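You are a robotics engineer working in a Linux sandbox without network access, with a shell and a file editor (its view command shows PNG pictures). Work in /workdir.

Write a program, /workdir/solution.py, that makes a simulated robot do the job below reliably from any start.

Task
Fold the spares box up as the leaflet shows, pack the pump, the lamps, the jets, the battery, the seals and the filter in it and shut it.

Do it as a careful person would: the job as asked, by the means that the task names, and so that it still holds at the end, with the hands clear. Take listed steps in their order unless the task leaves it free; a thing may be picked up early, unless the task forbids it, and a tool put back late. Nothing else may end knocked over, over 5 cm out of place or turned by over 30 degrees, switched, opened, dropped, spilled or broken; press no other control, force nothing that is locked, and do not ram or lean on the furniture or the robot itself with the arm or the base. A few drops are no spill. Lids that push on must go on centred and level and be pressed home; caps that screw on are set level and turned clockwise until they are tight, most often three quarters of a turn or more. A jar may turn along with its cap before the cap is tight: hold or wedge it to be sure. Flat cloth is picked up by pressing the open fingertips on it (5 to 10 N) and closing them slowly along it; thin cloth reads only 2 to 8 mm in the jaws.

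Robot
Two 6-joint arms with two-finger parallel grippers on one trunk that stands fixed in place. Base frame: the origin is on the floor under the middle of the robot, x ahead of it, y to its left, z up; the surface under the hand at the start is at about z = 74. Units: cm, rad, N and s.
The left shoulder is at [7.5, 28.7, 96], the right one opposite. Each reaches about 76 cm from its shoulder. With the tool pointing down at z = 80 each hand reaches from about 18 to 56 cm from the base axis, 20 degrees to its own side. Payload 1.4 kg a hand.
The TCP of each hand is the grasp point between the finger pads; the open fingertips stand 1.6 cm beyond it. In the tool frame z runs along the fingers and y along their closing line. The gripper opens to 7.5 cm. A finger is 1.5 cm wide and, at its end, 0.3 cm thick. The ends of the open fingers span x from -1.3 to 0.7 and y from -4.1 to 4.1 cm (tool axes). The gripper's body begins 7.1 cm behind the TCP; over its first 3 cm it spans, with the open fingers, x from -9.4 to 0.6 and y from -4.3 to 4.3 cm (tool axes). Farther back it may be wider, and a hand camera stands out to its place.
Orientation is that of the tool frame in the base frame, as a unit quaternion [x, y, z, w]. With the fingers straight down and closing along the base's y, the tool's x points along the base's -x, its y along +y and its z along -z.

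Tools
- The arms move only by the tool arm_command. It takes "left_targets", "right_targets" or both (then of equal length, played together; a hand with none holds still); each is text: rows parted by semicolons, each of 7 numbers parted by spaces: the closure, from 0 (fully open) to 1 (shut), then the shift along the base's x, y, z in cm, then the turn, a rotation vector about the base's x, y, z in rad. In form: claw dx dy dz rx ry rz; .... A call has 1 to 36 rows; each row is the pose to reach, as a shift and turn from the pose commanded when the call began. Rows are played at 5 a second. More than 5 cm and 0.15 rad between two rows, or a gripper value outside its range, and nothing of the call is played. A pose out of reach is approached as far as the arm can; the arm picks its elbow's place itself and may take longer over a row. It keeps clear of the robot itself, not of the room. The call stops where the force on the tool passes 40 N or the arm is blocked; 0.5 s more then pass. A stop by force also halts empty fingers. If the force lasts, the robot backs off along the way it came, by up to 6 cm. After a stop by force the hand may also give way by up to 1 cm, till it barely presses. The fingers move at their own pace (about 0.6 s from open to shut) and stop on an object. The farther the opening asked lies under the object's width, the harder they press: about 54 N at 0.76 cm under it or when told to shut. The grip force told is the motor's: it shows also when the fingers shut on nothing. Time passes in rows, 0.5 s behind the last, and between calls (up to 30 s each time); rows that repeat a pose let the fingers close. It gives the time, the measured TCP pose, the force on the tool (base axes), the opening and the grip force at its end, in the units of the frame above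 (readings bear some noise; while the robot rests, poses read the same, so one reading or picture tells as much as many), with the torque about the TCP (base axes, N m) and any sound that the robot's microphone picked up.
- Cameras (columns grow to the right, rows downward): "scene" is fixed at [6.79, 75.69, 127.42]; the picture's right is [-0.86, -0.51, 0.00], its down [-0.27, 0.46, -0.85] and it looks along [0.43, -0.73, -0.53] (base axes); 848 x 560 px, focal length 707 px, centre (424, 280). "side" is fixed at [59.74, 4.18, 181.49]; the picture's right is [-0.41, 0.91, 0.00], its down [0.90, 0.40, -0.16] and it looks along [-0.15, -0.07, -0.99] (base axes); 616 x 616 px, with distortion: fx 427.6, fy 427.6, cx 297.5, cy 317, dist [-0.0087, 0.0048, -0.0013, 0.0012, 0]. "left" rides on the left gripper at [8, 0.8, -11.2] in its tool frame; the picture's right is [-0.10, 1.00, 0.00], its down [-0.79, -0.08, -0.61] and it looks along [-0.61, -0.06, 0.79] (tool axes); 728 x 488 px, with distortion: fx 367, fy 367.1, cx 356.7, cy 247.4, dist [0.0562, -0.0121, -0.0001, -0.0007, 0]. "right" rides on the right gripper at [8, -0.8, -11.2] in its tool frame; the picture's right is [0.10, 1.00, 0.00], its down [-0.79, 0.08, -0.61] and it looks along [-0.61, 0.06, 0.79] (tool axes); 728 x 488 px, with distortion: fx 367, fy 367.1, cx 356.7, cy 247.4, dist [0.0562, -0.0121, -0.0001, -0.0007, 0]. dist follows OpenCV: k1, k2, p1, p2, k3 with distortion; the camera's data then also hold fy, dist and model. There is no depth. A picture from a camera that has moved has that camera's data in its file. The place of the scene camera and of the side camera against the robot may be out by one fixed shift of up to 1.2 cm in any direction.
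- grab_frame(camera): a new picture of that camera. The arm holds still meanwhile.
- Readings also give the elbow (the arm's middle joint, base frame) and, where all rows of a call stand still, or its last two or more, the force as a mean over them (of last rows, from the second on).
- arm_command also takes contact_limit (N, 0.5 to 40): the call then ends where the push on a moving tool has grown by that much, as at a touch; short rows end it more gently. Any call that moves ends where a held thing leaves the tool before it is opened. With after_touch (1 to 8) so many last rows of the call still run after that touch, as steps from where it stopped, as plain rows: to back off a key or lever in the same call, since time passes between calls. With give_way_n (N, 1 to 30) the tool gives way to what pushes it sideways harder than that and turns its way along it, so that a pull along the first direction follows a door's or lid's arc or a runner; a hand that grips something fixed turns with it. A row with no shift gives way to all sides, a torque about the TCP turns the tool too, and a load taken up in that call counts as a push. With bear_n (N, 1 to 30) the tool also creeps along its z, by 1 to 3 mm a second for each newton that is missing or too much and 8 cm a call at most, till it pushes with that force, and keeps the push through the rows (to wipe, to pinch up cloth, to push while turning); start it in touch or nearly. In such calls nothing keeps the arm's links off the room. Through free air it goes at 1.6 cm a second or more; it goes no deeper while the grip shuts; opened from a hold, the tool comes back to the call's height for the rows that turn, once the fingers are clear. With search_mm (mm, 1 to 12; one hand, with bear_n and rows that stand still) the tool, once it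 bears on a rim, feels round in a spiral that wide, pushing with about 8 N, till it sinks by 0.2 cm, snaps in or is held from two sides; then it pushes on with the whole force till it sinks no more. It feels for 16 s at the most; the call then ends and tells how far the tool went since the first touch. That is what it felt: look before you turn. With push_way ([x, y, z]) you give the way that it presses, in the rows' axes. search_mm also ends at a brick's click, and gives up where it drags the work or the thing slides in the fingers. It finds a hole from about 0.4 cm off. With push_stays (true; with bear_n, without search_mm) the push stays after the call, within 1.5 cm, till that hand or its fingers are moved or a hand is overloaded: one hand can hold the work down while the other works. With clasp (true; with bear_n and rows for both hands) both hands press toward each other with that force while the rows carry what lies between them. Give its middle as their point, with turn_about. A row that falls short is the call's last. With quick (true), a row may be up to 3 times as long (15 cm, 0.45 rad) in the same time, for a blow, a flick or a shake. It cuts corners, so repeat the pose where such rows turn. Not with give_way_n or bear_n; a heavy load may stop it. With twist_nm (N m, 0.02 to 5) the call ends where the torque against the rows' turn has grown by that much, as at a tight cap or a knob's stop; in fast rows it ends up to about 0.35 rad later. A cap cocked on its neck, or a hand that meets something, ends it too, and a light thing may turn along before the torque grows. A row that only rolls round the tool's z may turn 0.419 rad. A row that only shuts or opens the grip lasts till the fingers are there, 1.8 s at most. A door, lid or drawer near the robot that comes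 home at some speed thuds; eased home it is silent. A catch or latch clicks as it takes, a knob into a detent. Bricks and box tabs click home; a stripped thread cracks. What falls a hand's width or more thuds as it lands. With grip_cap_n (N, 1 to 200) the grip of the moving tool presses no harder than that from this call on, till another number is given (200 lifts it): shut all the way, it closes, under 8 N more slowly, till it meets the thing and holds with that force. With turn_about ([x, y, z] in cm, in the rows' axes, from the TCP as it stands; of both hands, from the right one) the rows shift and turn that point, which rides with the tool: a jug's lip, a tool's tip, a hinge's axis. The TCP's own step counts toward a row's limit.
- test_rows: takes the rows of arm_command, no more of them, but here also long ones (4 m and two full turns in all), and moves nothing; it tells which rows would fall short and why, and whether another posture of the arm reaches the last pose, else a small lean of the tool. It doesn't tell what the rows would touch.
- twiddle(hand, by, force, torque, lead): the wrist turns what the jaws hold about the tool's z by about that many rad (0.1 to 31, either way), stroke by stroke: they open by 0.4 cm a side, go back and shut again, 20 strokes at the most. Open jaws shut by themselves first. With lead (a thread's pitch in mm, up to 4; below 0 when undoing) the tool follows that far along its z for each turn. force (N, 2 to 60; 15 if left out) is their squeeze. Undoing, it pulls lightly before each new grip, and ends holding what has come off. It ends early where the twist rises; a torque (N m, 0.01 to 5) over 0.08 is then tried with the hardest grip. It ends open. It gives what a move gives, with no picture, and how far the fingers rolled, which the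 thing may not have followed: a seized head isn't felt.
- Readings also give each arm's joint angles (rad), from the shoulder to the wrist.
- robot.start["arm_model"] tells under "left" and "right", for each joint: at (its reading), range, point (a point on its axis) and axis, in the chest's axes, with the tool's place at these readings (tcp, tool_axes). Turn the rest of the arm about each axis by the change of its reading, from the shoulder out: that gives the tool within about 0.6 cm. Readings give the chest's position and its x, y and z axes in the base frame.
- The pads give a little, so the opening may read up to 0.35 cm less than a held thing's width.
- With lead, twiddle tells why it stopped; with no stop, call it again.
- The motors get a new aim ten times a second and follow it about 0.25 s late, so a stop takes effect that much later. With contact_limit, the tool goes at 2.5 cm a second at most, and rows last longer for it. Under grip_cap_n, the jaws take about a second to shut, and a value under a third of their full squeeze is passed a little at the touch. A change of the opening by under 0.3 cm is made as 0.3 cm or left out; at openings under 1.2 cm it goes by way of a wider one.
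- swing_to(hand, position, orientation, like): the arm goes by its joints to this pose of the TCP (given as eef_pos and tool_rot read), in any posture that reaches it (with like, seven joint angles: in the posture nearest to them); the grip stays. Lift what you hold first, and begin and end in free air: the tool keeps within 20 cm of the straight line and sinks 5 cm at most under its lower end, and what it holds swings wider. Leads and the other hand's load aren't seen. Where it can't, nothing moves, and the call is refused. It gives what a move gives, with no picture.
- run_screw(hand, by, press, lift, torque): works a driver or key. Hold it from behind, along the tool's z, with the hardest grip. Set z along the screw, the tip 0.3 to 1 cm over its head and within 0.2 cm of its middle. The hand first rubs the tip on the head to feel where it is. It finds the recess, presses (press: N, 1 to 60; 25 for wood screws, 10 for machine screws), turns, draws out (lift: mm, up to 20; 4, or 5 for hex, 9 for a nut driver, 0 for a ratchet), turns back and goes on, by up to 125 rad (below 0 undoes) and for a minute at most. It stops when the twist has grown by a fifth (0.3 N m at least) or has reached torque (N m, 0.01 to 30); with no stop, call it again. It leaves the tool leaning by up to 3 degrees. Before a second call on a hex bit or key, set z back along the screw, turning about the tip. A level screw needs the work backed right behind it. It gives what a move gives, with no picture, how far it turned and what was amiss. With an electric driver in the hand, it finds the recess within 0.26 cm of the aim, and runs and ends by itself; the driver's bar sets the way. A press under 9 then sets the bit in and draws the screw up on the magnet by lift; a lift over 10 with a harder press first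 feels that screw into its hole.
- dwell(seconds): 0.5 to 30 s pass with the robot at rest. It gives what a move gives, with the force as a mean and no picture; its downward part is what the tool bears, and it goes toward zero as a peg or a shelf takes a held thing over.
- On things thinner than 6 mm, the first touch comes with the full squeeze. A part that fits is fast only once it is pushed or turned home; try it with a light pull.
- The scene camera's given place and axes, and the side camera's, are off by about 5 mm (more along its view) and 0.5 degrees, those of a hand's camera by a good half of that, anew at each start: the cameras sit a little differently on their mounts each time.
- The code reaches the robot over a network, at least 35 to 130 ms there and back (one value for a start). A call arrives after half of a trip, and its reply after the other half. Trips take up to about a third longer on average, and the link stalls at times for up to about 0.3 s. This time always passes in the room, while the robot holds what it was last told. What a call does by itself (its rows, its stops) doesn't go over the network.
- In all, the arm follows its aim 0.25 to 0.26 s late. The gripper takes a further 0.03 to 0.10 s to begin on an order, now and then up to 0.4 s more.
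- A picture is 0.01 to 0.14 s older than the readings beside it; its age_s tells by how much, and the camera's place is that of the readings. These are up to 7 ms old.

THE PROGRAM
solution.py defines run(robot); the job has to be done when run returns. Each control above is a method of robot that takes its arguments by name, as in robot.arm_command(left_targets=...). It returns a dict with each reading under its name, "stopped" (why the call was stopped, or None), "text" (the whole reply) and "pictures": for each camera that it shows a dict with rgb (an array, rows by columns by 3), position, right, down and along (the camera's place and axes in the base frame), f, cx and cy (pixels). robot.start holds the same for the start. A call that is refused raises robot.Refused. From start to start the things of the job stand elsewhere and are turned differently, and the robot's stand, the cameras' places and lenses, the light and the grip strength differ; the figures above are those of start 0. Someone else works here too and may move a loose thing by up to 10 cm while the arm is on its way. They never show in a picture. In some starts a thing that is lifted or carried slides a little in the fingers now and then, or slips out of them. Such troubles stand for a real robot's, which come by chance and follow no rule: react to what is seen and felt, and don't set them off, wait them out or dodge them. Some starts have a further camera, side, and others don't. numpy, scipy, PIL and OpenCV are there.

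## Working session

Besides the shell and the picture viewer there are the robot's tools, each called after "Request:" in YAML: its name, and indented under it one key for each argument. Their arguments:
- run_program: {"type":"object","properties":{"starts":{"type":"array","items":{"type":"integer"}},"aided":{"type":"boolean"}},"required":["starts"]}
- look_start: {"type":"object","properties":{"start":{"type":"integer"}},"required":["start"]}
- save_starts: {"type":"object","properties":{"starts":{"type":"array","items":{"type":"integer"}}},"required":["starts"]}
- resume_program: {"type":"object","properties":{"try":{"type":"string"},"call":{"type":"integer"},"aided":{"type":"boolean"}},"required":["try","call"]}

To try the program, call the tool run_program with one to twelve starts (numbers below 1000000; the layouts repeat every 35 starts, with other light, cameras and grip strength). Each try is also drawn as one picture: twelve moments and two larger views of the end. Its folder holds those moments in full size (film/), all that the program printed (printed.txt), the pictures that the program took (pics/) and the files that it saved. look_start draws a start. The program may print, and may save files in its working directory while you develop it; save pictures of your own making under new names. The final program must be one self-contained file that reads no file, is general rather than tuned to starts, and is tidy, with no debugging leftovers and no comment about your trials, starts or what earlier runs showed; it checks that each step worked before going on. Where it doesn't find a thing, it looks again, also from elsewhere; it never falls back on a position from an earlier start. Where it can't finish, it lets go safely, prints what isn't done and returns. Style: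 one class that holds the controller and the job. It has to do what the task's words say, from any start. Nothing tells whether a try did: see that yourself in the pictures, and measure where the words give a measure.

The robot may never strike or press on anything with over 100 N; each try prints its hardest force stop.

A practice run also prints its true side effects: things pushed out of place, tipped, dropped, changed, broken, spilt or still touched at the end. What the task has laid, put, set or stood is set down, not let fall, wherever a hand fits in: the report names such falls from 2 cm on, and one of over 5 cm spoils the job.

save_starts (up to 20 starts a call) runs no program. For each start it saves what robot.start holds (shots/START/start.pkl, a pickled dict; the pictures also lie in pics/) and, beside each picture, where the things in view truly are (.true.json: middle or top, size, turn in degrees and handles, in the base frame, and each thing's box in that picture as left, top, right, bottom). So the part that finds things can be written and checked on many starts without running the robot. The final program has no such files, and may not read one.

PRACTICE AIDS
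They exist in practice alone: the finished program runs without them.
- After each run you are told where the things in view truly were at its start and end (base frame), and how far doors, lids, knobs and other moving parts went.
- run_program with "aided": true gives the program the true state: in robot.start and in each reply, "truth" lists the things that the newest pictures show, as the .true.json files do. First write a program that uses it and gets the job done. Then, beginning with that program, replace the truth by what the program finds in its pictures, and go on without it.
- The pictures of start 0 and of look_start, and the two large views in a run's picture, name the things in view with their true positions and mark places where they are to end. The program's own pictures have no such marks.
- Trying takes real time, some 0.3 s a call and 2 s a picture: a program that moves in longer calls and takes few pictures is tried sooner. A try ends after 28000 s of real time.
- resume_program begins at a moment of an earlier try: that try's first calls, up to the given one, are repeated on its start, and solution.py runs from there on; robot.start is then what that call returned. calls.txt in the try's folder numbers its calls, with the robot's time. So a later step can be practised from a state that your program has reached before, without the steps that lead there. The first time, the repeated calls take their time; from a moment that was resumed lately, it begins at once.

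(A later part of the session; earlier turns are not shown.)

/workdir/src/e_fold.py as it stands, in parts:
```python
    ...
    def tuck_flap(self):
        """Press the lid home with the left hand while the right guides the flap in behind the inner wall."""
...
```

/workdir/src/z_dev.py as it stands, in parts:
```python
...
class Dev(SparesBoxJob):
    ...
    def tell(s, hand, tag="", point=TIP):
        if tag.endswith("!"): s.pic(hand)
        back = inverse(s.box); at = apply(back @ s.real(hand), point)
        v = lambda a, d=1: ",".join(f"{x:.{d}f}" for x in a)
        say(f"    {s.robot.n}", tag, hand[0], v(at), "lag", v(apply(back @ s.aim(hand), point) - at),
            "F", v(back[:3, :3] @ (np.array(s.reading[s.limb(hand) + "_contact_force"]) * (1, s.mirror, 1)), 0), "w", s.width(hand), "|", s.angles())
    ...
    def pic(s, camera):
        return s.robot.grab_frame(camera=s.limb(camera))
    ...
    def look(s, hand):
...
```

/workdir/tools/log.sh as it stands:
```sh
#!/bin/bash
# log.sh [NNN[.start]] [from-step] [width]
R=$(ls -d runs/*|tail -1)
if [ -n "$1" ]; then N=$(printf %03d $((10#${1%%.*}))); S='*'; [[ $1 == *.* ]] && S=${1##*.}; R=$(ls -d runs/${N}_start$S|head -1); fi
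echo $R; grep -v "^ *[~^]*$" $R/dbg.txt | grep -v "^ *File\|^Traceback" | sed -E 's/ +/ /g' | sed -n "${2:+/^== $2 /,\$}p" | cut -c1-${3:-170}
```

```bash
cd /workdir; sed -n 1,300p src/c_see.py
```

```text
    # ---------------------------------------------------------------- pictures

    def camera_pose(self, picture):
        return self.mirrored(pose(picture["position"], rotation_of([picture["right"], picture["down"], picture["along"]])))

    def view(self, camera, picture=None):
        """A new picture, with the camera's true pose and a mask of what the robot doesn't hide."""
        if picture is None:
            picture = self.robot.grab_frame(camera=self.limb(camera))["pictures"][self.limb(camera)]
        smooth = gaussian_filter(np.asarray(picture["rgb"], np.float32), (0.7, 0.7, 0))
        view = {"camera": camera, "rgb": smooth, "fx": picture["f"], "fy": self.mirror * picture.get("fy", picture["f"]),
                "cx": picture["cx"], "cy": picture["cy"], "dist": picture.get("dist", np.zeros(5)) * np.array([1, 1, self.mirror, 1, 1]),
                "warm": smooth[..., 0] - smooth[..., 2], "light": smooth.mean(2),
                "tint": np.log((smooth[..., 0] + 6) / (smooth[..., 2] + 6)), "told": self.camera_pose(picture)}
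        if camera in HANDS:
            view["joints"] = self.solve(camera, view["told"] @ inverse(self.mount[camera]), self.joints(camera))[0]
        self.place(view)
        view["clear"] = self.unhidden(view)
        return view

    def place(self, view):
        camera = view["camera"]
        if camera in HANDS:
            view["pose"] = self.real(camera, view["joints"]) @ self.mount[camera] @ self.lens_error[camera]
        else:
            view["pose"] = view["told"] @ self.lens_error[camera]

    def unhidden(self, view):
        lumps = [cuboid((-6, 16.6), (-41, 41), (84, 92))]
        for hand in HANDS:
            own = hand == view["camera"]
            joints = view["joints"] if own else self.joints(hand)
            parts = gripper_parts(self.width(hand))
            lumps += [apply(self.real(hand, joints), part) for part in (parts[:-1] if own else parts)]
            _, points, axes = self.forward(hand, joints)
            links = [*points[:5], points[4] + 6 * axes[4] * self.chain[hand]["sense"] * self.mirror]
            ball = cuboid((-3, 3), (-3, 3), (-3, 3))
            lumps += [np.vstack([a + ball, b + ball]) for a, b in zip(links, links[1:]) if not own]
        hidden = np.zeros(view["light"].shape, np.uint8)
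        for lump in lumps:
            points = (lump[:, None, None] + np.linspace(0, 1, 5)[:, None] * (lump[None] - lump[:, None])[:, :, None])
            points = points.reshape(-1, 3)
            points = points[apply(inverse(view["pose"]), points)[:, 2] > 1.0]
            if len(points) > 2:
                pixels = np.clip(project(view, points), -3000, 3000).astype(np.int32)
                cv2.fillConvexPoly(hidden, cv2.convexHull(pixels), 1)
        hidden = cv2.dilate(hidden, np.ones((11, 11) if view["camera"] in HANDS else (5, 5)))
        return (hidden == 0).astype(np.float32)

    def lens_shift(self, view):
        """How far a hand camera sits from its given place, by the outline of the open fingers."""
        hand, half = view["camera"], self.width(view["camera"]) / 2
        z = np.linspace(-3.5, 1.0, 10)
        thick = np.array([1.77, 1.57, 1.35, 1.15, 0.94, 0.76, 0.67, 0.58, 0.47, 0.39])
        deep = np.array([4.08, 3.68, 3.35, 3.03, 2.71, 2.44, 2.16, 1.76, 1.41, 0.9])
        lines = np.array([np.stack(np.broadcast_arrays(x, s * (half + y), z), 1)
                          for s in (1, -1) for x, y in ((0.6, thick), (-deep, 0))])
        level = np.log(view["light"] + 10)

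        def seen(shift):
            return project({**view, "pose": self.mount[hand] @ pose(shift)}, lines)

        shift = np.zeros(3)
        for reach in (20, 10, 4):
            pixels = seen(shift)
            normals = np.gradient(pixels, axis=1)[..., ::-1] * (1, -1)
            normals *= np.sign(normals * (pixels - pixels[[1, 0, 3, 2]]))[..., :1] / np.linalg.norm(normals, axis=2)[..., None]
            offsets = np.arange(-reach - 2, reach + 2.1, 0.5)
            values = sample(level, (pixels[:, :, None] + offsets[:, None] * normals[:, :, None]).reshape(40, -1, 2))
            found, height = peak(values[:, 4:] - values[:, :-4], offsets[2:-2])
            shift = least_squares(
                lambda x: np.r_[(((seen(x) - pixels) * normals).sum(2).ravel() - found)[height > 0.1] * 4 / reach, x / 0.4],
                shift, loss="soft_l1").x
        return shift

    # ---------------------------------------------------------------- the box in pictures

    def covered(self, frames, eye, points, margin):
        """For each point: whether card lies before it, and whether its ray meets card at all."""
        before, met = np.zeros(len(points), bool), np.zeros(len(points), bool)
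        for name, frame in frames.items():
            back = inverse(frame)
            start, ends = apply(back, eye), apply(back, points)
            rise = ends[:, 2] - start[2]
            share = (CARD / 2 - start[2]) / np.where(abs(rise) < 1e-9, 1e-9, rise)
            hit = within(PANELS[name][3], start + share[:, None] * (ends - start), margin) & (share > 0)
            met |= hit
            before |= hit & ((1 - share) * np.linalg.norm(ends - start, axis=1) > 0.25)
        return before, met

    def outline(self, view, box, folds, panels=None):
        """The edges of the box, or of some of its panels, that this view should show."""
        frames = panel_frames(box, folds)
        stack = np.array(list(frames.values()))[EDGES[:, 0].astype(int)]
        eye = view["pose"][:3, 3]
        middle = np.einsum("nij,nj->ni", stack[:, :3], np.c_[EDGES[:, 1:3], np.tile((CARD / 2, 1), (len(EDGES), 1))])
        outward = np.einsum("nij,nj->ni", stack[:, :3, :2], EDGES[:, 3:5])
        rays = (eye - middle) / np.linalg.norm(eye - middle, axis=1)[:, None]
        facing = (rays * stack[:, :3, 2]).sum(1)
        crease = EDGES[:, 5].astype(int)
        bend = np.where(crease >= 0, np.array([folds[name] for name in CREASES])[crease], 0.0)
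        lit = (crease == -1) & ((rays * outward).sum(1) > 0) & (outward[:, 2] > 0.5)
        points = middle + (np.sign(facing) * np.where(lit, -0.5, 1) * CARD / 2)[:, None] * stack[:, :3, 2]
        points -= (np.sign(facing) * CARD / 2 * np.tan(np.radians(np.clip(bend, 0, 100) / 2)))[:, None] * outward
        pixels = project(view, points)
        along = project(view, points + 0.05 * np.cross(outward, stack[:, :3, 2])) - pixels
        normals = np.c_[along[:, 1], -along[:, 0]] / (np.linalg.norm(along, axis=1)[:, None] + 1e-9)
        normals *= np.sign((normals * (project(view, points + 0.05 * outward) - pixels)).sum(1))[:, None]
        keep = (abs(facing) > 0.13) & ((crease < 0) | (bend > 35)) & (sample(view["clear"], pixels) > 0.99)
        keep &= (apply(inverse(view["pose"]), points)[:, 2] > 3) & (True if panels is None else panels[EDGES[:, 0].astype(int)])
        keep[keep] = ~self.covered(frames, eye, (points + lit[:, None] * 0.25 * outward)[keep], 0.1)[0]
        sideways = outward - (outward * rays).sum(1)[:, None] * rays
        beside = points + 0.55 * sideways / np.linalg.norm(sideways, axis=1)[:, None]
        free = ~self.covered(frames, eye, beside[keep], 0.0)[1] | (crease[keep] == -2)
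        return {"panel": EDGES[keep, 0].astype(int), "local": np.einsum("nji,nj->ni", stack[keep, :3, :3], points[keep] - stack[keep, :3, 3]),
                "pixels": pixels[keep], "normals": normals[keep], "free": free, "cut": crease[keep] < 0,
                "slot": crease[keep] == -2}

    def edge_strength(self, view, edges, reach):
        """How much each place along the edges' normals looks like the end of a card face."""
        offsets = np.arange(-reach - 3, reach + 3.1, 0.5)
        line = edges["pixels"][:, None] + offsets[:, None] * edges["normals"][:, None]
        warm, light, tint, clear = (sample(view[key], line) for key in ("warm", "light", "tint", "clear"))
        inner, outer = slice(4, -8), slice(8, -4)
        drop = (warm[:, inner] - warm[:, outer]) / (np.maximum(warm[:, :-12], 0) + 15)
        change = (light[:, inner] - light[:, outer]) / (light[:, :-12] + 15)
        shade = np.where(edges["cut"][:, None], np.maximum(change, -0.7 * change), abs(change))
        strength = np.where(edges["free"][:, None], drop, 2 * shade)
        strength *= (tint[:, :-12] > 0.22) & (clear[:, :-12] > 0.99) & (clear[:, 12:] > 0.99)
        return strength, offsets[6:-6]

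    def fit_box(self, views, box, folds, box_spread, fold_spread, view_spread, reaches, panels=None):
        """Fit the box's pose, its creases and the views' poses to the edges in the pictures.

        The spreads tell how far each may be off. Returns the box, the folds, the information
        matrix of all unknowns and the share of the expected edges that were found."""
        size = 6 + len(CREASES)
        spread = np.r_[box_spread, np.radians([fold_spread.get(name, 1.0) for name in CREASES]),
                       np.concatenate([view_spread(view) for view in views])]
        total, folds = np.zeros(len(spread)), dict(folds)
        for reach in reaches:
            found = []
            for view in views:
                edges = self.outline(view, box, folds, panels)
                near = reach if view["camera"] in HANDS else max(2, round(reach / 3))
                strength, offsets = self.edge_strength(view, edges, near)
                offset, height = peak(np.minimum(strength, 0.6 + 0.1 * strength) * (1 - 0.3 * (offsets / near) ** 2), offsets)
                edges["targets"] = edges["pixels"] + offset[:, None] * edges["normals"]
                edges["trust"] = np.where(edges["free"], 1.0 * (height > 0.2), 0.35 * (height > 0.13))
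                edges["trust"] *= ~edges["slot"] | (reach <= 5)
                edges["scale"] = max(0.6, near / 5)
                found.append(edges)
            for _ in range(3):
                frames = panel_frames(box, folds)
                stack = np.array(list(frames.values()))
                pivots = np.array([apply(frames[name], (*PANELS[name][1], CARD / 2)) for name in CREASES])
                axes = np.array([frames[name][:3, :2] @ PANELS[name][2] for name in CREASES])
                normal, pull, hits, expected = np.diag(spread ** -2.0), total / spread ** 2, [], []
                for k, (view, edges) in enumerate(zip(views, found)):
                    frame = stack[edges["panel"]]
                    points = np.einsum("nij,nj->ni", frame[:, :3, :3], edges["local"]) + frame[:, :3, 3]
                    pixels = project(view, points)
                    miss = ((pixels - edges["targets"]) * edges["normals"]).sum(1)
                    grade = np.stack([((project(view, points + 0.01 * axis) - pixels) * edges["normals"]).sum(1) / 0.01
                                      for axis in np.eye(3)], 1)
                    slope = np.zeros((len(points), len(spread)))
                    slope[:, :6] = np.c_[grade, np.cross(points - box[:3, 3], grade)]
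                    slope[:, 6:size] = (np.cross(axes, points[:, None] - pivots) * grade[:, None]).sum(2) * CARRIES[edges["panel"]]
                    slope[:, size + 6 * k:size + 6 * k + 6] = -np.c_[grade, np.cross(points - self.pivot(view), grade)]
                    weight = edges["trust"] / (1 + (miss / edges["scale"]) ** 2) / (2.5 * edges["scale"]) ** 2
                    normal += slope.T @ (slope * weight[:, None])
                    pull += slope.T @ (weight * miss)
                    hits.append((edges["free"] & (edges["trust"] > 0) & (abs(miss) < 1.5)).sum())
                    expected.append(edges["free"].sum())
                step = -np.linalg.solve(normal, pull)
                total += step
                box = about(box[:3, 3], step[:6]) @ box
                folds = {name: folds[name] + np.degrees(step[6 + k]) for k, name in enumerate(CREASES)}
                for k, view in enumerate(views):
                    view["pose"] = about(self.pivot(view), step[size + 6 * k:size + 6 * k + 6]) @ view["pose"]
        return {"box": box, "folds": folds, "information": normal, "hits": sum(hits), "share": sum(hits) / (sum(expected) + 1),
                "first share": (hits[0] + 5) / (expected[0] + 5)}

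    def pivot(self, view):
        """The point about which a view's pose is least sure to turn: a hand's TCP, or the camera."""
        if view["camera"] in HANDS:
            return (view["pose"] @ inverse(self.mount[view["camera"]]))[:3, 3]
        return view["pose"][:3, 3]

    # ---------------------------------------------------------------- finding the blank, calibration

    def top_view(self, view, key, grid):
        pixels = project(view, grid)
        seen = (sample(view["clear"], pixels) > 0.99) & (apply(inverse(view["pose"]), grid)[..., 2] > 1)
        return sample(view[key], pixels), seen

    def find_box(self, views, yaws, folds):
        """The box's rough pose: its shape, as each camera would see it, is slid and turned over the card-coloured places."""
        cell = 0.75
        grid = table_grid(np.arange(-15, 105, cell), np.arange(-75, 75, cell), TABLE + CARD)
        span = np.arange(-49, 50) * cell
        votes = []
        for view in views:
            tint, seen = self.top_view(view, "tint", grid)
            votes.append((seen * np.clip((tint - 0.27) / 0.12, -1, 1) * (tint < 0.95)).astype(np.float32))
        flat = max(map(abs, folds.values())) < 5
        best = (-np.inf, None)
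        for yaw in yaws:
            frames = panel_frames(pose(self.box[:3, 3], rot("z", yaw)), folds)
            points = table_grid(span, span, CARD).reshape(-1, 3) + self.box[:3, 3]
            scores = 0
            for view, vote in [(views[0], sum(votes))] if flat else zip(views, votes):
                shape = self.covered(frames, view["pose"][:3, 3], points, 0.2)[1].reshape(99, 99).astype(np.float32)
                scores = scores + cv2.matchTemplate(vote, shape, cv2.TM_CCORR)
            i, j = np.unravel_index(scores.argmax(), scores.shape)
            if scores[i, j] > best[0]:
                best = (scores[i, j], pose(grid[i + 49, j + 49] - (0, 0, CARD), rot("z", yaw)))
        return best[1] if best[0] * cell ** 2 > 250 else None

    def scan_folds(self, views, box, folds, name):
        """The angles of a crease, and of the creases that go with it, that agree best with the pictures."""
        coarse = np.arange(0, 97, 6.0)
        options = {"front": [{"front": a, "top": b, "inner": b} for a in coarse for b in coarse],
                   "back": [{"back": a, "lid": b} for a in coarse for b in coarse]}
        options = options.get(name, [{name: a} for a in np.arange(0, 124, 3.0)])
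        moved = CARRIES[:, CREASES.index(name)]
        scores = np.array([-0.02 * sum(abs(angle - folds[key]) for key, angle in option.items()) for option in options])

        def parts(option, wanted):
            return {key: frame for (key, frame), taken in zip(panel_frames(box, {**folds, **option}).items(), wanted) if taken}

        for view in views:
            eye = view["pose"][:3, 3]
            crease = apply(parts({}, moved)[name], (*PANELS[name][1], 0))
            span = np.linspace(-24, 24, 61)
            points = table_grid(span, span, 0).reshape(-1, 3) @ view["pose"][:3, :3].T + crease
            tint, seen = self.top_view(view, "tint", points)
            seen &= ~self.covered(parts({}, ~moved), eye, points, 0.3)[1]
            points, votes = points[seen], 0.3 * np.clip((tint[seen] - 0.27) / 0.12, -1, 1)
            scores += [votes[self.covered(parts(option, moved), eye, points, 0.0)[1]].sum() for option in options]
        for k in np.argsort(-scores)[:45]:
            for view in views:
                edges = self.outline(view, box, {**folds, **options[k]}, moved)
                strength, _ = self.edge_strength(view, edges, 4 if view["camera"] in HANDS else 1)
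                scores[k] += 100 + (np.clip(strength.max(1, initial=0), 0, 0.45) - 0.17).sum()
        return options[scores.argmax()]

    def track(self, views):
        """Fit the box to new views; the creases that are being worked may stand at any angle."""
        def doubt(view):
            return np.repeat((0.3, 0.01) if view["camera"] in HANDS else (0.03, 0.0004), 3)

        def fit(box, folds, reaches, loose, panels):
            spread = {name: 6.0 if name in loose else 0.02 if name in self.locked else 3.0 for name in CREASES}
            return self.fit_box(views, box, folds, (1.5, 1.5, 0.02, 0.001, 0.001, 0.08), spread, doubt, reaches, panels)

        sure = ~CARRIES[:, [CREASES.index(name) for name in self.working]].any(1)
        result = fit(self.box, self.folds, (45, 30, 18, 10, 5), (), sure)
        poses = [view["pose"] for view in views]
        for guess in [{}] + [guess for name in self.working for guess in GUESSES.get(name, ())]:
            if result["share"] < 0.55:
                for view in views:
                    self.place(view)
                box = self.find_box(views, heading(self.box) + np.arange(-48, 49, 4), {**self.folds, **guess})
                second = result if box is None else fit(box, {**self.folds, **guess}, (30, 18, 10, 5), (), sure)
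                if second["hits"] > result["hits"]:
                    result, poses = second, [view["pose"] for view in views]
        for view, frame in zip(views, poses):
            view["pose"] = frame
        folds, loose = result["folds"], {}
        for name in self.working:
            loose.update(self.scan_folds(views, result["box"], {**folds, **loose}, name))
        return fit(result["box"], {**folds, **loose}, (18, 10, 5, 3) if len(loose) > len(self.working) else (10, 5, 3), loose, None)

    def look(self, hand):
        """Measure the box, its creases, and where this hand truly is beside it."""
        self.take_stock(hand)
        for attempt, needed in enumerate((0.5, 0.48, 0.45, 0.35)):
            self.drift[hand] = np.eye(4)
            views = [self.view(camera) for camera in (hand, *self.fixed[:attempt + 1])]
            told = views[0]["pose"]
            fit = self.track(views)
            if fit["share"] > needed and fit["first share"] > needed - 0.15 and fit["hits"] > 40:
                self.box, self.folds = pose((*fit["box"][:2, 3], TABLE), rot("z", heading(fit["box"]))), fit["folds"]
                self.drift[hand], self.watcher = views[0]["pose"] @ inverse(told), hand
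                return views
            if attempt == 1:
                self.move(hand, self.above(hand, self.aim(hand), 8))
            elif attempt == 2:
                self.move(hand, self.overlook(hand))
            self.rest(1)
        raise Unfinished("the box can't be made out")

    def overlook(self, hand, height=25):
        """A pose from which a hand's camera sees the box."""
        way = 1 if hand == "right" else -1
        return pose((np.clip(self.box[0, 3] - 2, 34, 40), -14 * way + 6, TABLE + height), rot("z", 55 * way) @ DOWN)

    def locate_view(self, view):
```

```bash
cd /workdir; tools/log.sh 102.14 20 200 | head -60
```

```text
runs/102_start14
== 20 shutting the lid call 666 t 1122
 666 t=1122 lower_lid
 666 t=1122 push_back_up
 667 look r (39.3,-0.6,-4) sh 0.88,0.84/248 dr -0.2,-0.6,0.4 err 0.7,-0.7,-0.2 top=90(84) inner=90(95) 
 674 look l (39.3,-0.6,-4) sh 0.72,0.78/232 dr 0.1,-0.3,-0.2 err 0.7,-0.7,-0.3 top=90(84) inner=90(95) 
 683 look r (39.3,-0.5,-4) sh 0.65,0.64/152 dr 0.0,-0.2,0.0 err 0.7,-0.5,-0.1 top=90(84) inner=90(95) lid=78(76) 
 686 look r (39.3,-0.6,-4) sh 0.63,0.59/146 dr -0.0,0.1,-0.6 err 0.7,-0.6,-0.1 top=90(84) inner=90(95) lid=70(63) 
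 706 look l (39.3,-0.4,-4) sh 0.43,0.61/222 dr 0.0,-0.3,0.0 err 0.7,-0.4,-0.2 back=51(52) lid=55(54) flap=85(26) cpu 4.0
 708 look l (39.2,-0.4,-4) sh 0.57,0.73/259 dr -0.1,-0.3,-0.0 err 0.6,-0.4,-0.0 back=52(52) lid=55(54) flap=25(26) cpu 4.4
 710 t=1182 lower_lid
 710 t=1182 push_back_up
 712 look r (39.3,-0.4,-4) sh 0.77,0.79/222 dr 0.0,-0.5,0.3 err 0.7,-0.4,-0.2 top=90(84) inner=90(95) back=52 lid=56 flap=21(26) 
 718 look l (39.3,-0.5,-4) sh 0.70,0.76/201 dr 0.1,-0.0,-0.0 err 0.7,-0.5,-0.2 top=90(84) inner=90(95) back=51 lid=56 flap=21(26) 
 weak fit 0.28 79
 weak fit 0.45 150
 727 look r (39.7,-1.4,-7) sh 0.93,0.75/240 dr -0.0,0.0,0.3 err 0.6,-0.2,0.1 lid=54(56) W+=88(108) B+=86(124) 
 741 look l (39.8,-1.7,-7) sh 1.00,0.86/253 dr -0.1,-0.3,0.0 err 0.7,-0.5,0.1 back=51(52) lid=56(54) B+=85(89) 
 744 look l (39.8,-1.8,-7) sh 1.00,0.83/244 dr -0.1,-0.3,0.0 err 0.7,-0.6,0.0 back=50(52) lid=56(54) flap=22(26) B+=85(89) 
 747 t=1240 lower_lid
 747 t=1240 push_back_up
 749 look r (39.8,-1.6,-7) sh 0.70,0.78/223 dr -0.1,-0.6,0.5 err 0.7,-0.4,-0.1 back=51 lid=56(54) flap=23(26) 
 755 look l (39.8,-1.8,-7) sh 0.70,0.78/207 dr 0.1,-0.0,0.0 err 0.7,-0.6,-0.0 back=51 lid=56(54) flap=21(26) B+=84(89) 
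 weak fit 0.23 67
 weak fit 0.24 88
 weak fit 0.35 123
 764 look r (40.3,-3.9,-10) sh 0.60,0.65/252 dr 0.2,0.0,-0.1 err 0.7,-0.8,-0.8 back=90(80) lid=38(49) flap=20(26) W+=88(74) B-=85(89) cpu 5.5
 783 look l (40.3,-3.8,-9) sh 0.98,0.81/240 dr -0.2,-0.2,0.0 err 0.7,-0.6,0.2 back=50(52) lid=55(53) flap=22(26) W+=88(75) 
 785 look l (40.3,-3.8,-9) sh 0.98,0.82/244 dr -0.2,-0.3,0.0 err 0.7,-0.6,0.2 back=50(52) lid=56(53) flap=21(26) W+=88(75) 
 787 t=1291 lower_lid
 787 t=1291 push_back_up
 787 t=1291 carry
 789 look r (40.3,-3.7,-9) sh 0.83,0.79/202 dr 0.1,-0.3,-0.0 err 0.7,-0.5,0.0 back=50 lid=56(53) flap=21(26) 
 795 look r (39.0,-0.5,-5) sh 0.65,0.80/210 dr 0.2,-0.4,0.0 err 0.7,-0.3,-0.1 back=50 lid=53(53) flap=28(26) W+=88(75) 
 798 look r (39.0,-0.6,-5) sh 0.60,0.72/205 dr -0.1,-0.5,0.4 err 0.7,-0.4,-0.2 back=50 lid=54(53) flap=24(26) 
 803 look l (39.0,-0.8,-5) sh 0.79,0.76/189 dr 0.0,-0.1,-0.0 err 0.7,-0.6,-0.1 back=50 lid=55(53) flap=25(26) 
 812 look r (39.3,-3.2,-8) sh 0.56,0.55/141 dr 0.2,0.5,0.5 err 0.7,0.5,-1.0 top=90(86) back=86(67) lid=36(58) W+=84(64) W-=90(84) 
 817 look l (39.2,-4.2,-7) sh 0.99,0.84/233 dr -0.1,-0.2,-0.1 err 0.6,-0.5,-0.2 back=51(52) lid=56(54) W+=84(71) 
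 820 look l (39.2,-4.3,-7) sh 0.99,0.83/232 dr -0.1,-0.3,-0.0 err 0.6,-0.6,-0.3 back=50(52) lid=56(54) flap=22(26) W+=84(71) 
 ! withdraw: the lid doesn't stay shut
 825 look r (39.2,-4.4,-7) sh 0.71,0.78/250 dr 0.3,0.1,-0.4 err 0.6,-0.7,-0.3 top=90(86) back=50 lid=55(54) flap=30(28) W+=83(71) 
 827 t=1356 lower_lid
 827 t=1356 push_back_up
 827 t=1356 carry
 828 look r (39.2,-4.3,-7) sh 0.84,0.78/193 dr 0.1,-0.4,-0.0 err 0.6,-0.6,-0.4 top=90(86) back=50 lid=57(54) flap=24(28) 
 834 look r (39.2,-0.6,-5) sh 0.79,0.81/206 dr 0.2,-0.5,-0.1 err 0.6,-0.4,0.1 top=90(85) inner=90(94) back=50 lid=53(53) flap=34(28) 
 837 look r (39.2,-0.7,-5) sh 0.86,0.82/230 dr -0.2,-0.4,0.3 err 0.6,-0.5,-0.2 top=90(85) inner=90(94) back=50 lid=55(53) flap=24(28) 
 842 look l (39.2,-0.8,-5) sh 0.86,0.81/200 dr 0.1,-0.1,-0.1 err 0.6,-0.6,0.1 top=90(85) inner=90(94) back=50 lid=55(53) flap=26(28) 
 weak fit 0.23 58
 weak fit 0.3 104
 851 look r (39.6,-1.6,-7) sh 0.87,0.64/212 dr -0.2,-0.0,0.4 err 0.6,-0.3,0.3 top=90(85) lid=54(55) W+=77(46) B-=86(134) cpu 4.4
 865 look l (39.7,-1.7,-7) sh 0.99,0.89/263 dr -0.1,-0.2,-0.0 err 0.7,-0.4,0.3 back=51(52) lid=55(54) W+=77(68) B+=84(89) 
 868 look l (39.7,-1.8,-7) sh 0.99,0.87/256 dr -0.2,-0.2,0.0 err 0.7,-0.5,0.3 back=51(52) lid=56(54) flap=25(28) W+=76(68) B+=84(89) 
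 871 t=1418 lower_lid
 871 t=1418 push_back_up
 873 look r (39.7,-1.7,-7) sh 0.90,0.85/245 dr -0.1,-0.5,0.4 err 0.7,-0.4,0.1 top=90(85) inner=90(94) back=52 lid=56(54) flap=22(28) 
 879 look l (39.6,-1.8,-7) sh 0.76,0.83/216 dr 0.1,0.0,0.0 err 0.6,-0.5,0.1 top=90(85) inner=90(94) back=51 lid=56(54) flap=24(28) 
 weak fit 0.19 52
 weak fit 0.4 142
 888 look r (39.9,-2.2,-8) sh 0.84,0.69/218 dr -0.2,0.3,0.2 err 0.6,-0.1,-0.1 back=86(80) lid=46(55) flap=23(28) W+=73(48) B+=85(89) B-=85(136) cpu 4.2
```

```bash
cd /workdir; sed -n 675,712p runs/102_start14/calls.txt | cut -c1-260; ls runs/102_start14 | head -80 | tr '\n' ' '; cat src/z_dev.py
```

```text
675 1133.0 s grab_frame
676 1133.1 s grab_frame
677 1134.8 s arm_command
678 1136.2 s arm_command
679 1138.4 s arm_command
680 1141.2 s arm_command
681 1143.2 s arm_command
682 1144.8 s arm_command
683 1145.9 s arm_command
684 1146.0 s grab_frame
685 1146.1 s grab_frame
686 1148.0 s arm_command
687 1148.1 s grab_frame
688 1148.3 s grab_frame
689 1150.5 s arm_command
690 1151.3 s arm_command
691 1152.1 s arm_command
692 1153.1 s arm_command
693 1154.0 s arm_command
694 1155.0 s arm_command
695 1156.0 s arm_command
696 1157.0 s arm_command
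697 1158.1 s arm_command
698 1159.1 s arm_command
699 1161.5 s arm_command
700 1163.0 s arm_command
701 1166.2 s arm_command
702 1171.8 s dwell
703 1173.8 s arm_command
704 1177.0 s arm_command
705 1179.6 s arm_command
706 1182.2 s dwell
707 1182.3 s grab_frame
708 1182.4 s grab_frame
709 1186.5 s grab_frame
710 1186.7 s grab_frame
711 1193.9 s arm_command
712 1197.5 s arm_command
calls.txt ck_0.pkl ck_1.pkl ck_10.pkl ck_11.pkl ck_12.pkl ck_13.pkl ck_14.pkl ck_15.pkl ck_16.pkl ck_17.pkl ck_18.pkl ck_19.pkl ck_2.pkl ck_20.pkl ck_21.pkl ck_3.pkl ck_4.pkl ck_5.pkl ck_6.pkl ck_7.pkl ck_8.pkl ck_9.pkl ck_end.pkl dbg.txt film film.png pics printed.txt shots.pkl solution.py 
# ======================================================================= development only
import pickle, base64, zlib, time, traceback, sys
np.set_printoptions(precision=2, suppress=True, linewidth=200)
_dbg = open("dbg.txt", "w")
def say(*a):
    print(*[round(float(x), 2) if isinstance(x, (float, np.floating)) else x for x in a], file=_dbg, flush=True)

KEYS = {"right side": ("side", 1), "left side": ("side", -1), "right front ear": ("front ear", 1), "left front ear": ("front ear", -1),
        "right back ear": ("back ear", 1), "left back ear": ("back ear", -1), "front wall": "front", "wall top": "top", "inner wall": "inner",
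        "back wall": "back", "lid": "lid", "lid flap": "flap", "right lid wing": ("wing", 1), "left lid wing": ("wing", -1)}
def short(k):
    return k if isinstance(k, str) else {"side": "S", "front ear": "F", "back ear": "B", "wing": "W"}[k[0]] + "+-"[k[1] < 0]

class Spy:
    def __init__(s, robot, n=0):
        s._r, s.n, s.start, s.Refused, s.grabs, s.t = robot, n, robot.start, robot.Refused, 0, 0
        s.truth = {t["name"]: t for t in robot.start.get("truth", [])}
        s.fresh = set(s.truth)
    def __getattr__(s, name):
        f = getattr(s._r, name)
        def call(**kw):
            s.n += 1
            try:
                r = f(**kw)
            except s.Refused as e:
                say("REFUSED", name, e); raise
            s.t = r.get("t", s.t)
            if name == "grab_frame":
                s.grabs += 1
                s.truth.update({t["name"]: t for t in r.get("truth", [])})
                s.fresh |= {t["name"] for t in r.get("truth", [])}
            else:
                s.fresh = set()
            for l in r["text"].split("\n"):
                if any(w in l for w in ("sound", "click", "hear", "thud", "short", "out of reach")): say("   !", s.n, l[:200])
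            if r.get("stopped") and "contact_limit" not in kw: say("   ! stopped", s.n, s.where(), r["stopped"][:75].replace("the force on the tool passed its limit", "force").replace("stopped in ", ""), *[np.array(r[h + "_joint angles"])[JOINTS] for h in HANDS if h in r["stopped"][:40]])
            return r
        return call
    def where(s):
        f, names = sys._getframe(), []
        while f:
            if f.f_code.co_name not in ("call", "where", "play", "move", "move_both", "logged"): names.append(f.f_code.co_name)
            f = f.f_back
        return "<".join(names[:3])

def traced(name):
    def logged(s, *a, **k):
        say(f" {s.robot.n} t={s.robot.t:.0f} {name}", *[short(x) for x in a if isinstance(x, (str, tuple)) and isinstance(x[0], str)])
        return getattr(SparesBoxJob, name)(s, *a, **k)
    return logged

class Dev(SparesBoxJob):
    SKIP = ("robot", "shots")
    def __init__(s, robot, state=None):
        s.done = 0
        if state is None:
            super().__init__(Spy(robot))
        else:
            d = pickle.loads(zlib.decompress(base64.b64decode(state)))
            s.robot = Spy(robot, d.pop("_n")); s.working = (); s.locked = (); s.__dict__.update(d)
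            if s.done > 6:
                s.locked = [name for name in CREASES if _lineage(name)[-1] != "back" and name[0] != "back ear"]
                s.folds.update(dict.fromkeys(s.locked, 90.0))
        s.shots = []
    def state(s):
        d = {k: v for k, v in s.__dict__.items() if k not in s.SKIP}
        d["reading"] = {k: v for k, v in s.reading.items() if k not in ("pictures", "truth")}
        d["_n"] = s.robot.n
        return pickle.dumps(d)
    def ck(s, name):
        open(f"ck_{name}.pkl", "wb").write(s.state())
    def true_box(s):
        b = s.robot.truth["spares box"]
        f = pose((*b["centre"][:2], TABLE), rot("z", b["yaw"]))
        return f if s.mirror > 0 else s.mirrored(f) @ pose(rotation=rot("z", 180))
    def true_folds(s, fresh=True):
        d = {KEYS[k[11:]]: t["now"] for k, t in s.robot.truth.items() if "now" in t and (k in s.robot.fresh or not fresh)}
        return {k if isinstance(k, str) else (k[0], k[1] * s.mirror): v for k, v in d.items()}
    def angles(s):
        return " ".join(f"{short(k)}={v:.0f}" for k, v in s.true_folds().items() if abs(v) > 0.5)
    def tell(s, hand, tag="", point=TIP):
        if tag.endswith("!"): s.pic(hand)
        back = inverse(s.box); at = apply(back @ s.real(hand), point)
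        v = lambda a, d=1: ",".join(f"{x:.{d}f}" for x in a)
        say(f"    {s.robot.n}", tag, hand[0], v(at), "lag", v(apply(back @ s.aim(hand), point) - at),
            "F", v(back[:3, :3] @ (np.array(s.reading[s.limb(hand) + "_contact_force"]) * (1, s.mirror, 1)), 0), "w", s.width(hand), "|", s.angles())
    verbose = ()
    def play(s, rows, **options):
        r = super().play(rows, **options)
        f, names = sys._getframe(), []
        while f:
            if f.f_code.co_name not in ("play", "move", "move_both", "logged"): names.append((f.f_code.co_name, f.f_lineno))
            f = f.f_back
        if names[0][0] in s.verbose:
            s.pic(s.eye or list(rows)[0])
            for hand in rows: s.tell(hand, "%s:%d" % names[0])
        return r
    eye = None
    def pic(s, camera):
        return s.robot.grab_frame(camera=s.limb(camera))
    def track(s, views):
        s.fit = super().track(views)
        if s.fit["share"] < 0.5: say("    weak fit", s.fit["share"], s.fit["hits"])
        return s.fit
    def look(s, hand):
        unsure = s.working
        shot = {"n": s.robot.n, "grab": s.robot.grabs, "call": ("look", hand, *unsure), "state": s.state()}
        s.shots.append(shot); c = time.process_time()
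        views = super().look(hand)
        line = f"  {shot['n']} look {hand[0]} ({s.box[0,3]:.1f},{s.box[1,3]:.1f},{heading(s.box):.0f}) sh {s.fit['first share']:.2f},{s.fit['share']:.2f}/{s.fit['hits']}"
        tip = apply(s.real(hand), TIP); d = tip - apply(inverse(s.drift[hand]), tip)
        line += f" dr {d[0]:.1f},{d[1]:.1f},{d[2]:.1f}"
        true = s.true_folds(); shot["true"] = true
        if "spares box" in s.robot.fresh:
            e = gap(s.box, s.true_box()); shot["true box"] = s.true_box()
            line += f" err {e[0]:.1f},{e[1]:.1f},{np.degrees(e[5]):.1f}"
        names = [k for k in CREASES if k in unsure or abs(true.get(k, s.folds[k]) - s.folds[k]) > 4 or (k in ("top", "inner") and "front" in unsure) or (k == "lid" and "back" in unsure)]
        say(line, *[f"{short(k)}={s.folds[k]:.0f}" + (f"({true[k]:.0f})" if k in true else "") for k in names], f"cpu {time.process_time() - c:.1f}" * (time.process_time() - c > 4))
        return views
    def carton_error(s, name):
        c, t = s.cartons[name], s.robot.truth.get(name)
        text = f"{name}({c['pose'][0,3]:.1f},{c['pose'][1,3]:.1f}) m{c['misfit']:.2f}" + " edge" * (c["size"] != CARTONS[name][0])
        if t and name in s.robot.fresh:
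            text += f" e({c['pose'][0,3] - t['centre'][0]:.1f},{c['pose'][1,3] - s.mirror * t['centre'][1]:.1f},{wrap(heading(c['pose']) - s.mirror * t['yaw'], 180):.0f})"
        return text
    def note_cartons(s, views, names=CARTONS):
        s.shots.append({"n": s.robot.n, "grab": s.robot.grabs - len(views), "call": ("note", [v["camera"] for v in views], list(names)), "state": s.state()})
        seen = super().note_cartons(views, names)
        say(f"  {s.robot.n} see", *[s.carton_error(n) if n in seen else n + "?" for n in names])
        return seen
    def calibrate(s, sightings):
        r = super().calibrate(sightings)
        say("  calib", len(sightings), "res", np.linalg.norm(r, axis=1).round(1), "lens", *[s.lens_error[h][:3, 3] for h in HANDS])
        return r
    def find_table(s, views):
        r = super().find_table(views); say("  table", np.array(r), "mirror", s.mirror, "box", s.box[:2, 3], heading(s.box)); return r
    def close_in(s, name, into_box):
        p = super().close_in(name, into_box)
        say(f"  plan {name} {p['hand']} lean {np.degrees(np.arccos(min(1, -p['grip'][2, 2]))):.0f} span {p['span']:.1f} open {p['opening']:.1f} goal", p["goal"][:2, 3], "in" * s.in_box(p["goal"]))
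        return p
    def steps(s):
        for k, (title, step) in enumerate(super().steps()):
            if k >= s.done:
                if k >= s.last: return
                s.done = k; s.ck(k); say(f"== {k} {title} call {s.robot.n} t {s.robot.t:.0f}")
                yield title, step
    last = 99
    def withdraw(s):
        if sys.exc_info()[1]: say("  ! withdraw:", sys.exc_info()[1])
        super().withdraw()
    def exp(s):
        for title, step in s.steps():
            s.attempt(step)
        s.done += 1; s.ck(s.done); say(f"== {s.done} end call {s.robot.n} t {s.robot.t:.0f}")
        if s.last == 99: s.withdraw()
for _n in ("pry", "bend", "tilt", "roll_front", "slide", "carry", "lift_lid", "push_back_up", "lower_lid", "search"):
    setattr(Dev, _n, traced(_n))
```

```bash
cd /workdir; python3 tools/rep.py 102.14 686; cat tools/rep.py
```

```text
['lid'] 0.5934959349593496 146 [39.28 -0.59] -4.102741007364511 true [38.6  0. ]
{'front': (90, 90, 89.5), 'top': (90, 90, 84.2), 'inner': (90, 90, 95.0), 'back': (90, 87, 90.2), 'lid': (63, 70, 63.4), 'flap': (61, 60, 58.6), ('side', 1): (90, 90, None), ('wing', 1): (87, 87, None), ('front ear', 1): (90, 90, None), ('back ear', 1): (89, 89, 89.8), ('side', -1): (90, 90, None), ('wing', -1): (90, 90, None), ('front ear', -1): (90, 90, None), ('back ear', -1): (87, 87, 89.8)}
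"""replay helpers: load(run, ck) -> job ; shot(run, n) -> job ready to repeat the look at call n"""
import sys,os,json,glob,pickle,numpy as np,cv2
from PIL import Image
os.chdir('/workdir/tmp')
np.set_printoptions(precision=2,suppress=True,linewidth=200)
exec(''.join(open(f).read() for f in sorted(glob.glob('/workdir/src/[a-h]_*.py'))))
def rdir(run):
    n,_,st=str(run).partition('.');return glob.glob('/workdir/runs/%03d_start%s'%(int(n),st or '*'))[0]
class Tape:
    class Refused(Exception): pass
    def __init__(s,run,k=0):
        R=rdir(run);n=pickle.load(open(R+'/shots.pkl','rb'))['grabs']
        F=sorted(glob.glob(R+'/pics/*.png'),key=lambda f:int(f.split('/')[-1].split('_')[0]))
        s.files=F[len(F)-n:];s.k=k
        st=int(R.split('start')[-1]);p=f'/workdir/shots/{st}/start.pkl'
        if os.path.exists(p): s.start=pickle.load(open(p,'rb'))
    def grab_frame(s,camera):
        f=s.files[s.k];s.k+=1;assert f.endswith(camera+'.png'),(f,camera)
        d=json.load(open(f[:-4]+'.json'));d['rgb']=np.array(Image.open(f).convert('RGB'));return {'pictures':{camera:d}}
    def arm_command(s,**k): raise RuntimeError('would move')
def restore(raw,robot):
    s=SparesBoxJob.__new__(SparesBoxJob);s.__dict__.update(pickle.loads(raw));s.robot=robot;return s
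def load(run,ck='end'): return restore(open(f'{rdir(run)}/ck_{ck}.pkl','rb').read(),Tape(run))
def shots(run): return pickle.load(open(rdir(run)+'/shots.pkl','rb'))['shots']
def shot(run,n):
    h=[h for h in shots(run) if h['n']==n][0]
    return restore(h['state'],Tape(run,h['grab'])),h
def overlay(s,v,box,folds):
    im=v['rgb'][...,::-1].astype(np.uint8).copy()
    im[v['clear']<0.5]=im[v['clear']<0.5]//2+np.array([60,0,0],np.uint8)
    e=s.outline(v,box,folds)
    if len(e['pixels']):
        st,_=s.edge_strength(v,e,2);st=st.max(1)
        for p,f,k in zip(e['pixels'],e['free'],st):
            cv2.circle(im,(int(round(p[0])),int(round(p[1]))),2 if v['camera'] in HANDS else 1,((0,255,0) if k>0.2 else (0,0,255)) if f else ((255,255,0) if k>0.13 else (255,0,255)),-1)
    return im
def side_by_side(ims,name='m'):
    h=max(i.shape[0] for i in ims)
    cv2.imwrite(f'/workdir/tmp/{name}.png',np.hstack([cv2.copyMakeBorder(i,0,h-i.shape[0],0,0,0) for i in ims]))
if __name__=='__main__':
    s,h=shot(sys.argv[1],int(sys.argv[2]));kind,hand,*unsure=h['call']
    s.drift[hand]=np.eye(4);views=[s.view(c) for c in (hand,'scene')]
    s.working=tuple(unsure);f=s.track(views);print(unsure,f['share'],f['hits'],f['box'][:2,3],heading(f['box']),'true',h.get('true box',np.eye(4))[:2,3])
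    print({k:(round(s.folds[k]),round(v),h.get('true',{}).get(k)) for k,v in f['folds'].items() if abs(v)>3 or k in unsure})
    side_by_side([overlay(s,v,f['box'],f['folds']) for v in views])
```

View /workdir/tmp/m.png

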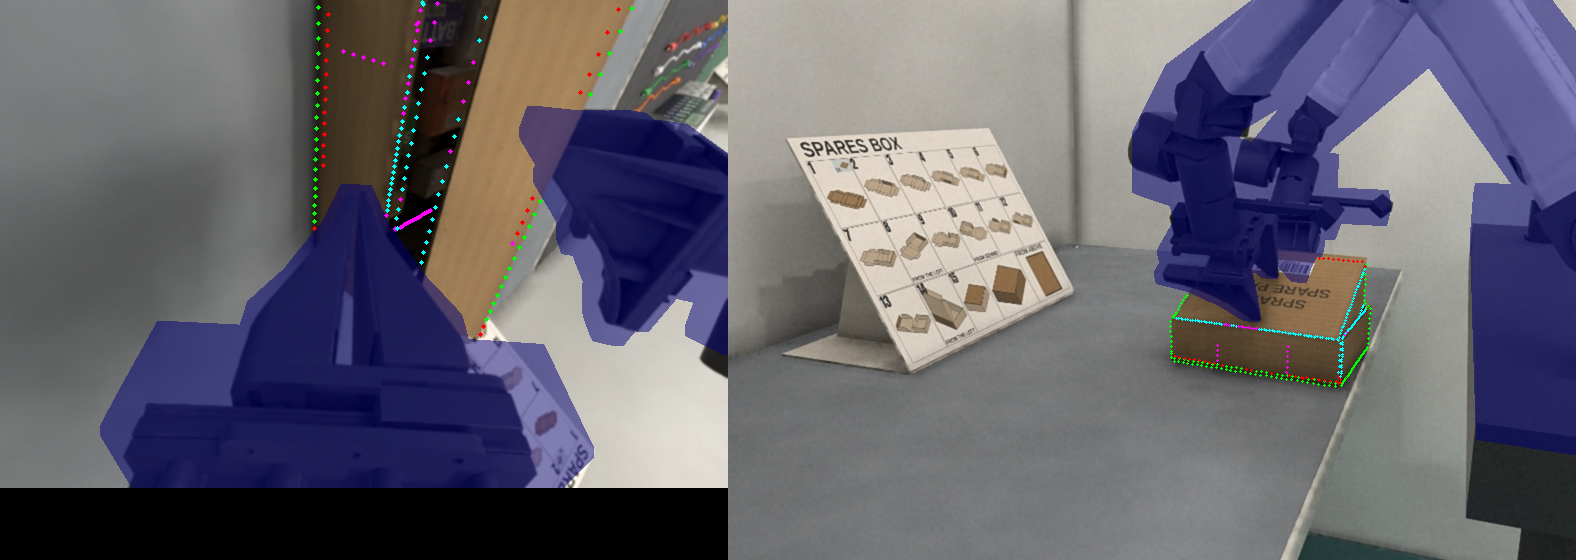

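```bash
cd /workdir; cat tools/build.py; cat exp/z2.py; cat tools/montage.py
```

```text
"""build.py [exp.py|- [ck.pkl|RUN:STEP] [last=N]] : no args -> the final program"""
import sys,glob,base64,zlib,pickle
parts=sorted(glob.glob('src/[a-h]_*.py'))
txt=''.join(open(f).read() for f in parts)
args=[a for a in sys.argv[1:] if '=' not in a];opts=[a for a in sys.argv[1:] if '=' in a]
if args:
    txt+=open('src/z_dev.py').read()
    st=None
    if len(args)>1:
        f=args[1]
        raw=None
        if ':' in f:
            r,k=f.split(':');r,_,sn=r.partition('.');R=glob.glob(f'runs/{int(r):03d}_start{sn or "*"}')[0];f=R+f'/ck_{k}.pkl'
            if k[0]=='@': raw=[h for h in pickle.load(open(R+'/shots.pkl','rb'))['shots'] if h['n']==int(k[1:])][0]['state']
        raw=raw or open(f,'rb').read();st=base64.b64encode(zlib.compress(raw)).decode();print('resume',f.split('/ck')[0],'call',pickle.loads(raw)['_n'])
    txt+='\nSTATE = %r\n'%st+(open(args[0]).read() if args[0]!='-' else 'class Exp(Dev): pass\n')
    txt+=''.join(f'Exp.{o}\n' for o in opts)
    txt+='''
def run(robot):
    s = Exp(robot, STATE)
    try:
        s.exp()
    except Exception:
        say("".join(traceback.format_exc().splitlines(True)[-14:])); print(traceback.format_exc()[-150:])
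    s.ck('end')
    pickle.dump({"grabs": s.robot.grabs, "shots": s.shots}, open("shots.pkl", "wb"))
'''
else:
    txt+='\n\ndef run(robot):\n    SparesBoxJob(robot).run()\n'
open('solution.py','w').write(txt);compile(txt,'solution.py','exec');print(len(txt.split('\n')),'lines')
class Exp(Dev):
    def tuck_flap(s):
        super().tuck_flap()
        s.pic("scene"); s.pic("left"); s.tell("left", "held")
    def exp(s):
        super().exp()
        for k in range(3):
            s.rest(10); s.pic("scene"); s.tell("left", "later")
import sys, cv2, numpy as np
def montage(files, cols, w, out, labels=None):
    ims=[]
    for i,f in enumerate(files):
        im=cv2.imread(f) if isinstance(f,str) else f
        h=int(round(im.shape[0]*w/im.shape[1]))
        im=cv2.resize(im,(w,h),interpolation=cv2.INTER_AREA)
        lab=labels[i] if labels else (f.split('/')[-1] if isinstance(f,str) else str(i))
        cv2.putText(im,lab,(4,16),cv2.FONT_HERSHEY_SIMPLEX,0.5,(0,255,255),1,cv2.LINE_AA)
        ims.append(im)
    H=max(i.shape[0] for i in ims)
    ims=[np.pad(i,((0,H-i.shape[0]),(0,0),(0,0))) for i in ims]
    while len(ims)%cols: ims.append(np.zeros_like(ims[0]))
    cv2.imwrite(out,np.vstack([np.hstack(ims[r:r+cols]) for r in range(0,len(ims),cols)]))
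if __name__=='__main__':
    montage(sys.argv[4:],int(sys.argv[2]),int(sys.argv[3]),sys.argv[1])
```

```bash
cd /workdir; mkdir -p old/ctx14a; cp src/* old/ctx14a/; cat > exp/z3.py <<'EOF'
class Exp(Dev):
    verbose = ("tuck_flap",)
    def exp(s):
        s.look("right")
        s.eye = "right"
        s.tuck_flap()
        s.pic("scene"); s.tell("left", "end")
EOF
python3 tools/build.py exp/z3.py 102.14:@686
```

```text
resume runs/102_start14 call 686
2137 lines
```

Request:
resume_program:
  try: "runs/102_start14"
  call: 686
  aided: true

```text
start 14: the program ran to its end; ended at 1165 s after 26 calls; force stops 0; side effects: spares box lid is still touched; picture: runs/103_start14/film.png
truly, at the start (base frame, cm): spares box middle [45.7, -4.0, 74.1], turned 15.0 degrees; pump middle [52.8, 29.7, 75.0], turned -47.0 degrees; spares box inside top [45.6, -3.8, 74.3], turned 15.0 degrees; lamps middle [68.7, 38.9, 74.8], turned 93.0 degrees; jets middle [70.9, 29.8, 74.9], turned -110.0 degrees; battery middle [53.7, -37.9, 75.0], turned -178.0 degrees; seals middle [34.4, -34.3, 74.8], turned -135.0 degrees; filter middle [43.7, -43.4, 75.0], turned 138.0 degrees; spares box left front ear middle [36.0, -17.6, 74.1], turned to -0.0 degrees (shut 90.0, open 0.0); spares box left side middle [33.2, -7.2, 74.1], turned to 0.0 degrees (shut 90.0, open 0.0); spares box front wall middle [48.4, -14.5, 74.1], turned to -0.0 degrees (shut 90.0, open 0.0); spares box left back ear middle [30.6, 3.2, 74.1], turned to 0.0 degrees (shut 90.0, open 0.0); spares box wall top middle [49.1, -17.3, 74.1], turned to -0.0 degrees (shut 90.0, open 0.0); spares box inner wall middle [49.9, -20.2, 74.1], turned to -0.0 degrees (shut 90.0, open 0.0);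 spares box lid flap middle [37.9, 26.0, 74.1], turned to 0.0 degrees (shut 90.0, open 0.0); spares box back wall middle [42.9, 6.5, 74.1], turned to -0.0 degrees (shut 90.0, open 0.0)
truly, at the end (base frame, cm): spares box middle [38.6, 0.0, 74.1], turned -4.0 degrees; pump middle [33.9, 4.9, 75.3], turned -4.0 degrees; spares box inside top [38.6, 0.2, 74.3], turned -4.0 degrees; lamps middle [38.7, 3.9, 75.1], turned 86.0 degrees; jets middle [44.8, 4.2, 75.2], turned 87.0 degrees; battery middle [33.3, -2.1, 75.3], turned -94.0 degrees; spares box lid middle [38.6, 0.5, 79.9], turned to 86.2 degrees (shut 90.0, open 0.0); spares box back wall middle [39.2, 8.2, 76.8], turned to 90.5 degrees (shut 90.0, open 0.0); spares box lid flap middle [38.0, -9.0, 79.2], turned to 34.4 degrees (shut 90.0, open 0.0); spares box wall top middle [38.1, -7.8, 79.5], turned to 84.2 degrees (shut 90.0, open 0.0); spares box front wall middle [38.0, -8.1, 76.8], turned to 89.5 degrees (shut 90.0, open 0.0); spares box right back ear middle [46.4, 7.3, 76.8], turned to 90.0 degrees (shut 90.0, open 0.0); spares box left back ear middle [31.9, 8.3, 76.8], turned to 90.0 degrees (shut 90.0, open 0.0); spares box inner wall middle [38.1, -7.4, 76.9], turned to 95.0 degrees (shut 90.0, open 0.0); spares box right lid wing middle [48.3, -0.6, 77.9], turned to 88.3 degrees (shut 90.0, open 0.0); spares box left lid wing middle [28.9, 0.7, 77.9], turned to 89.3 degrees (shut 90.0, open 0.0)
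truly, parts that move: spares box left front ear turns from 90 (shut) to 0 (open) degrees: -0 at the start, -18.5 to 152.2 on the way, 89.6 at the end; spares box left side turns from 90 (shut) to 0 (open) degrees: 0 at the start, 0 to 144.3 on the way, 89.7 at the end; spares box front wall turns from 90 (shut) to 0 (open) degrees: -0 at the start, -0 to 90.4 on the way, 89.5 at the end; spares box left back ear turns from 90 (shut) to 0 (open) degrees: 0 at the start, -18.7 to 151.8 on the way, 90 at the end; spares box wall top turns from 90 (shut) to 0 (open) degrees: -0 at the start, -0.1 to 97.5 on the way, 84.2 at the end; spares box inner wall turns from 90 (shut) to 0 (open) degrees: -0 at the start, -0.5 to 109.6 on the way, 95 at the end; spares box lid flap turns from 90 (shut) to 0 (open) degrees: 0 at the start, 0 to 102.9 on the way, 34.4 at the end; spares box back wall turns from 90 (shut) to 0 (open) degrees: -0 at the start, -1.9 to 90.5 on the way, 90.5 at the end
```

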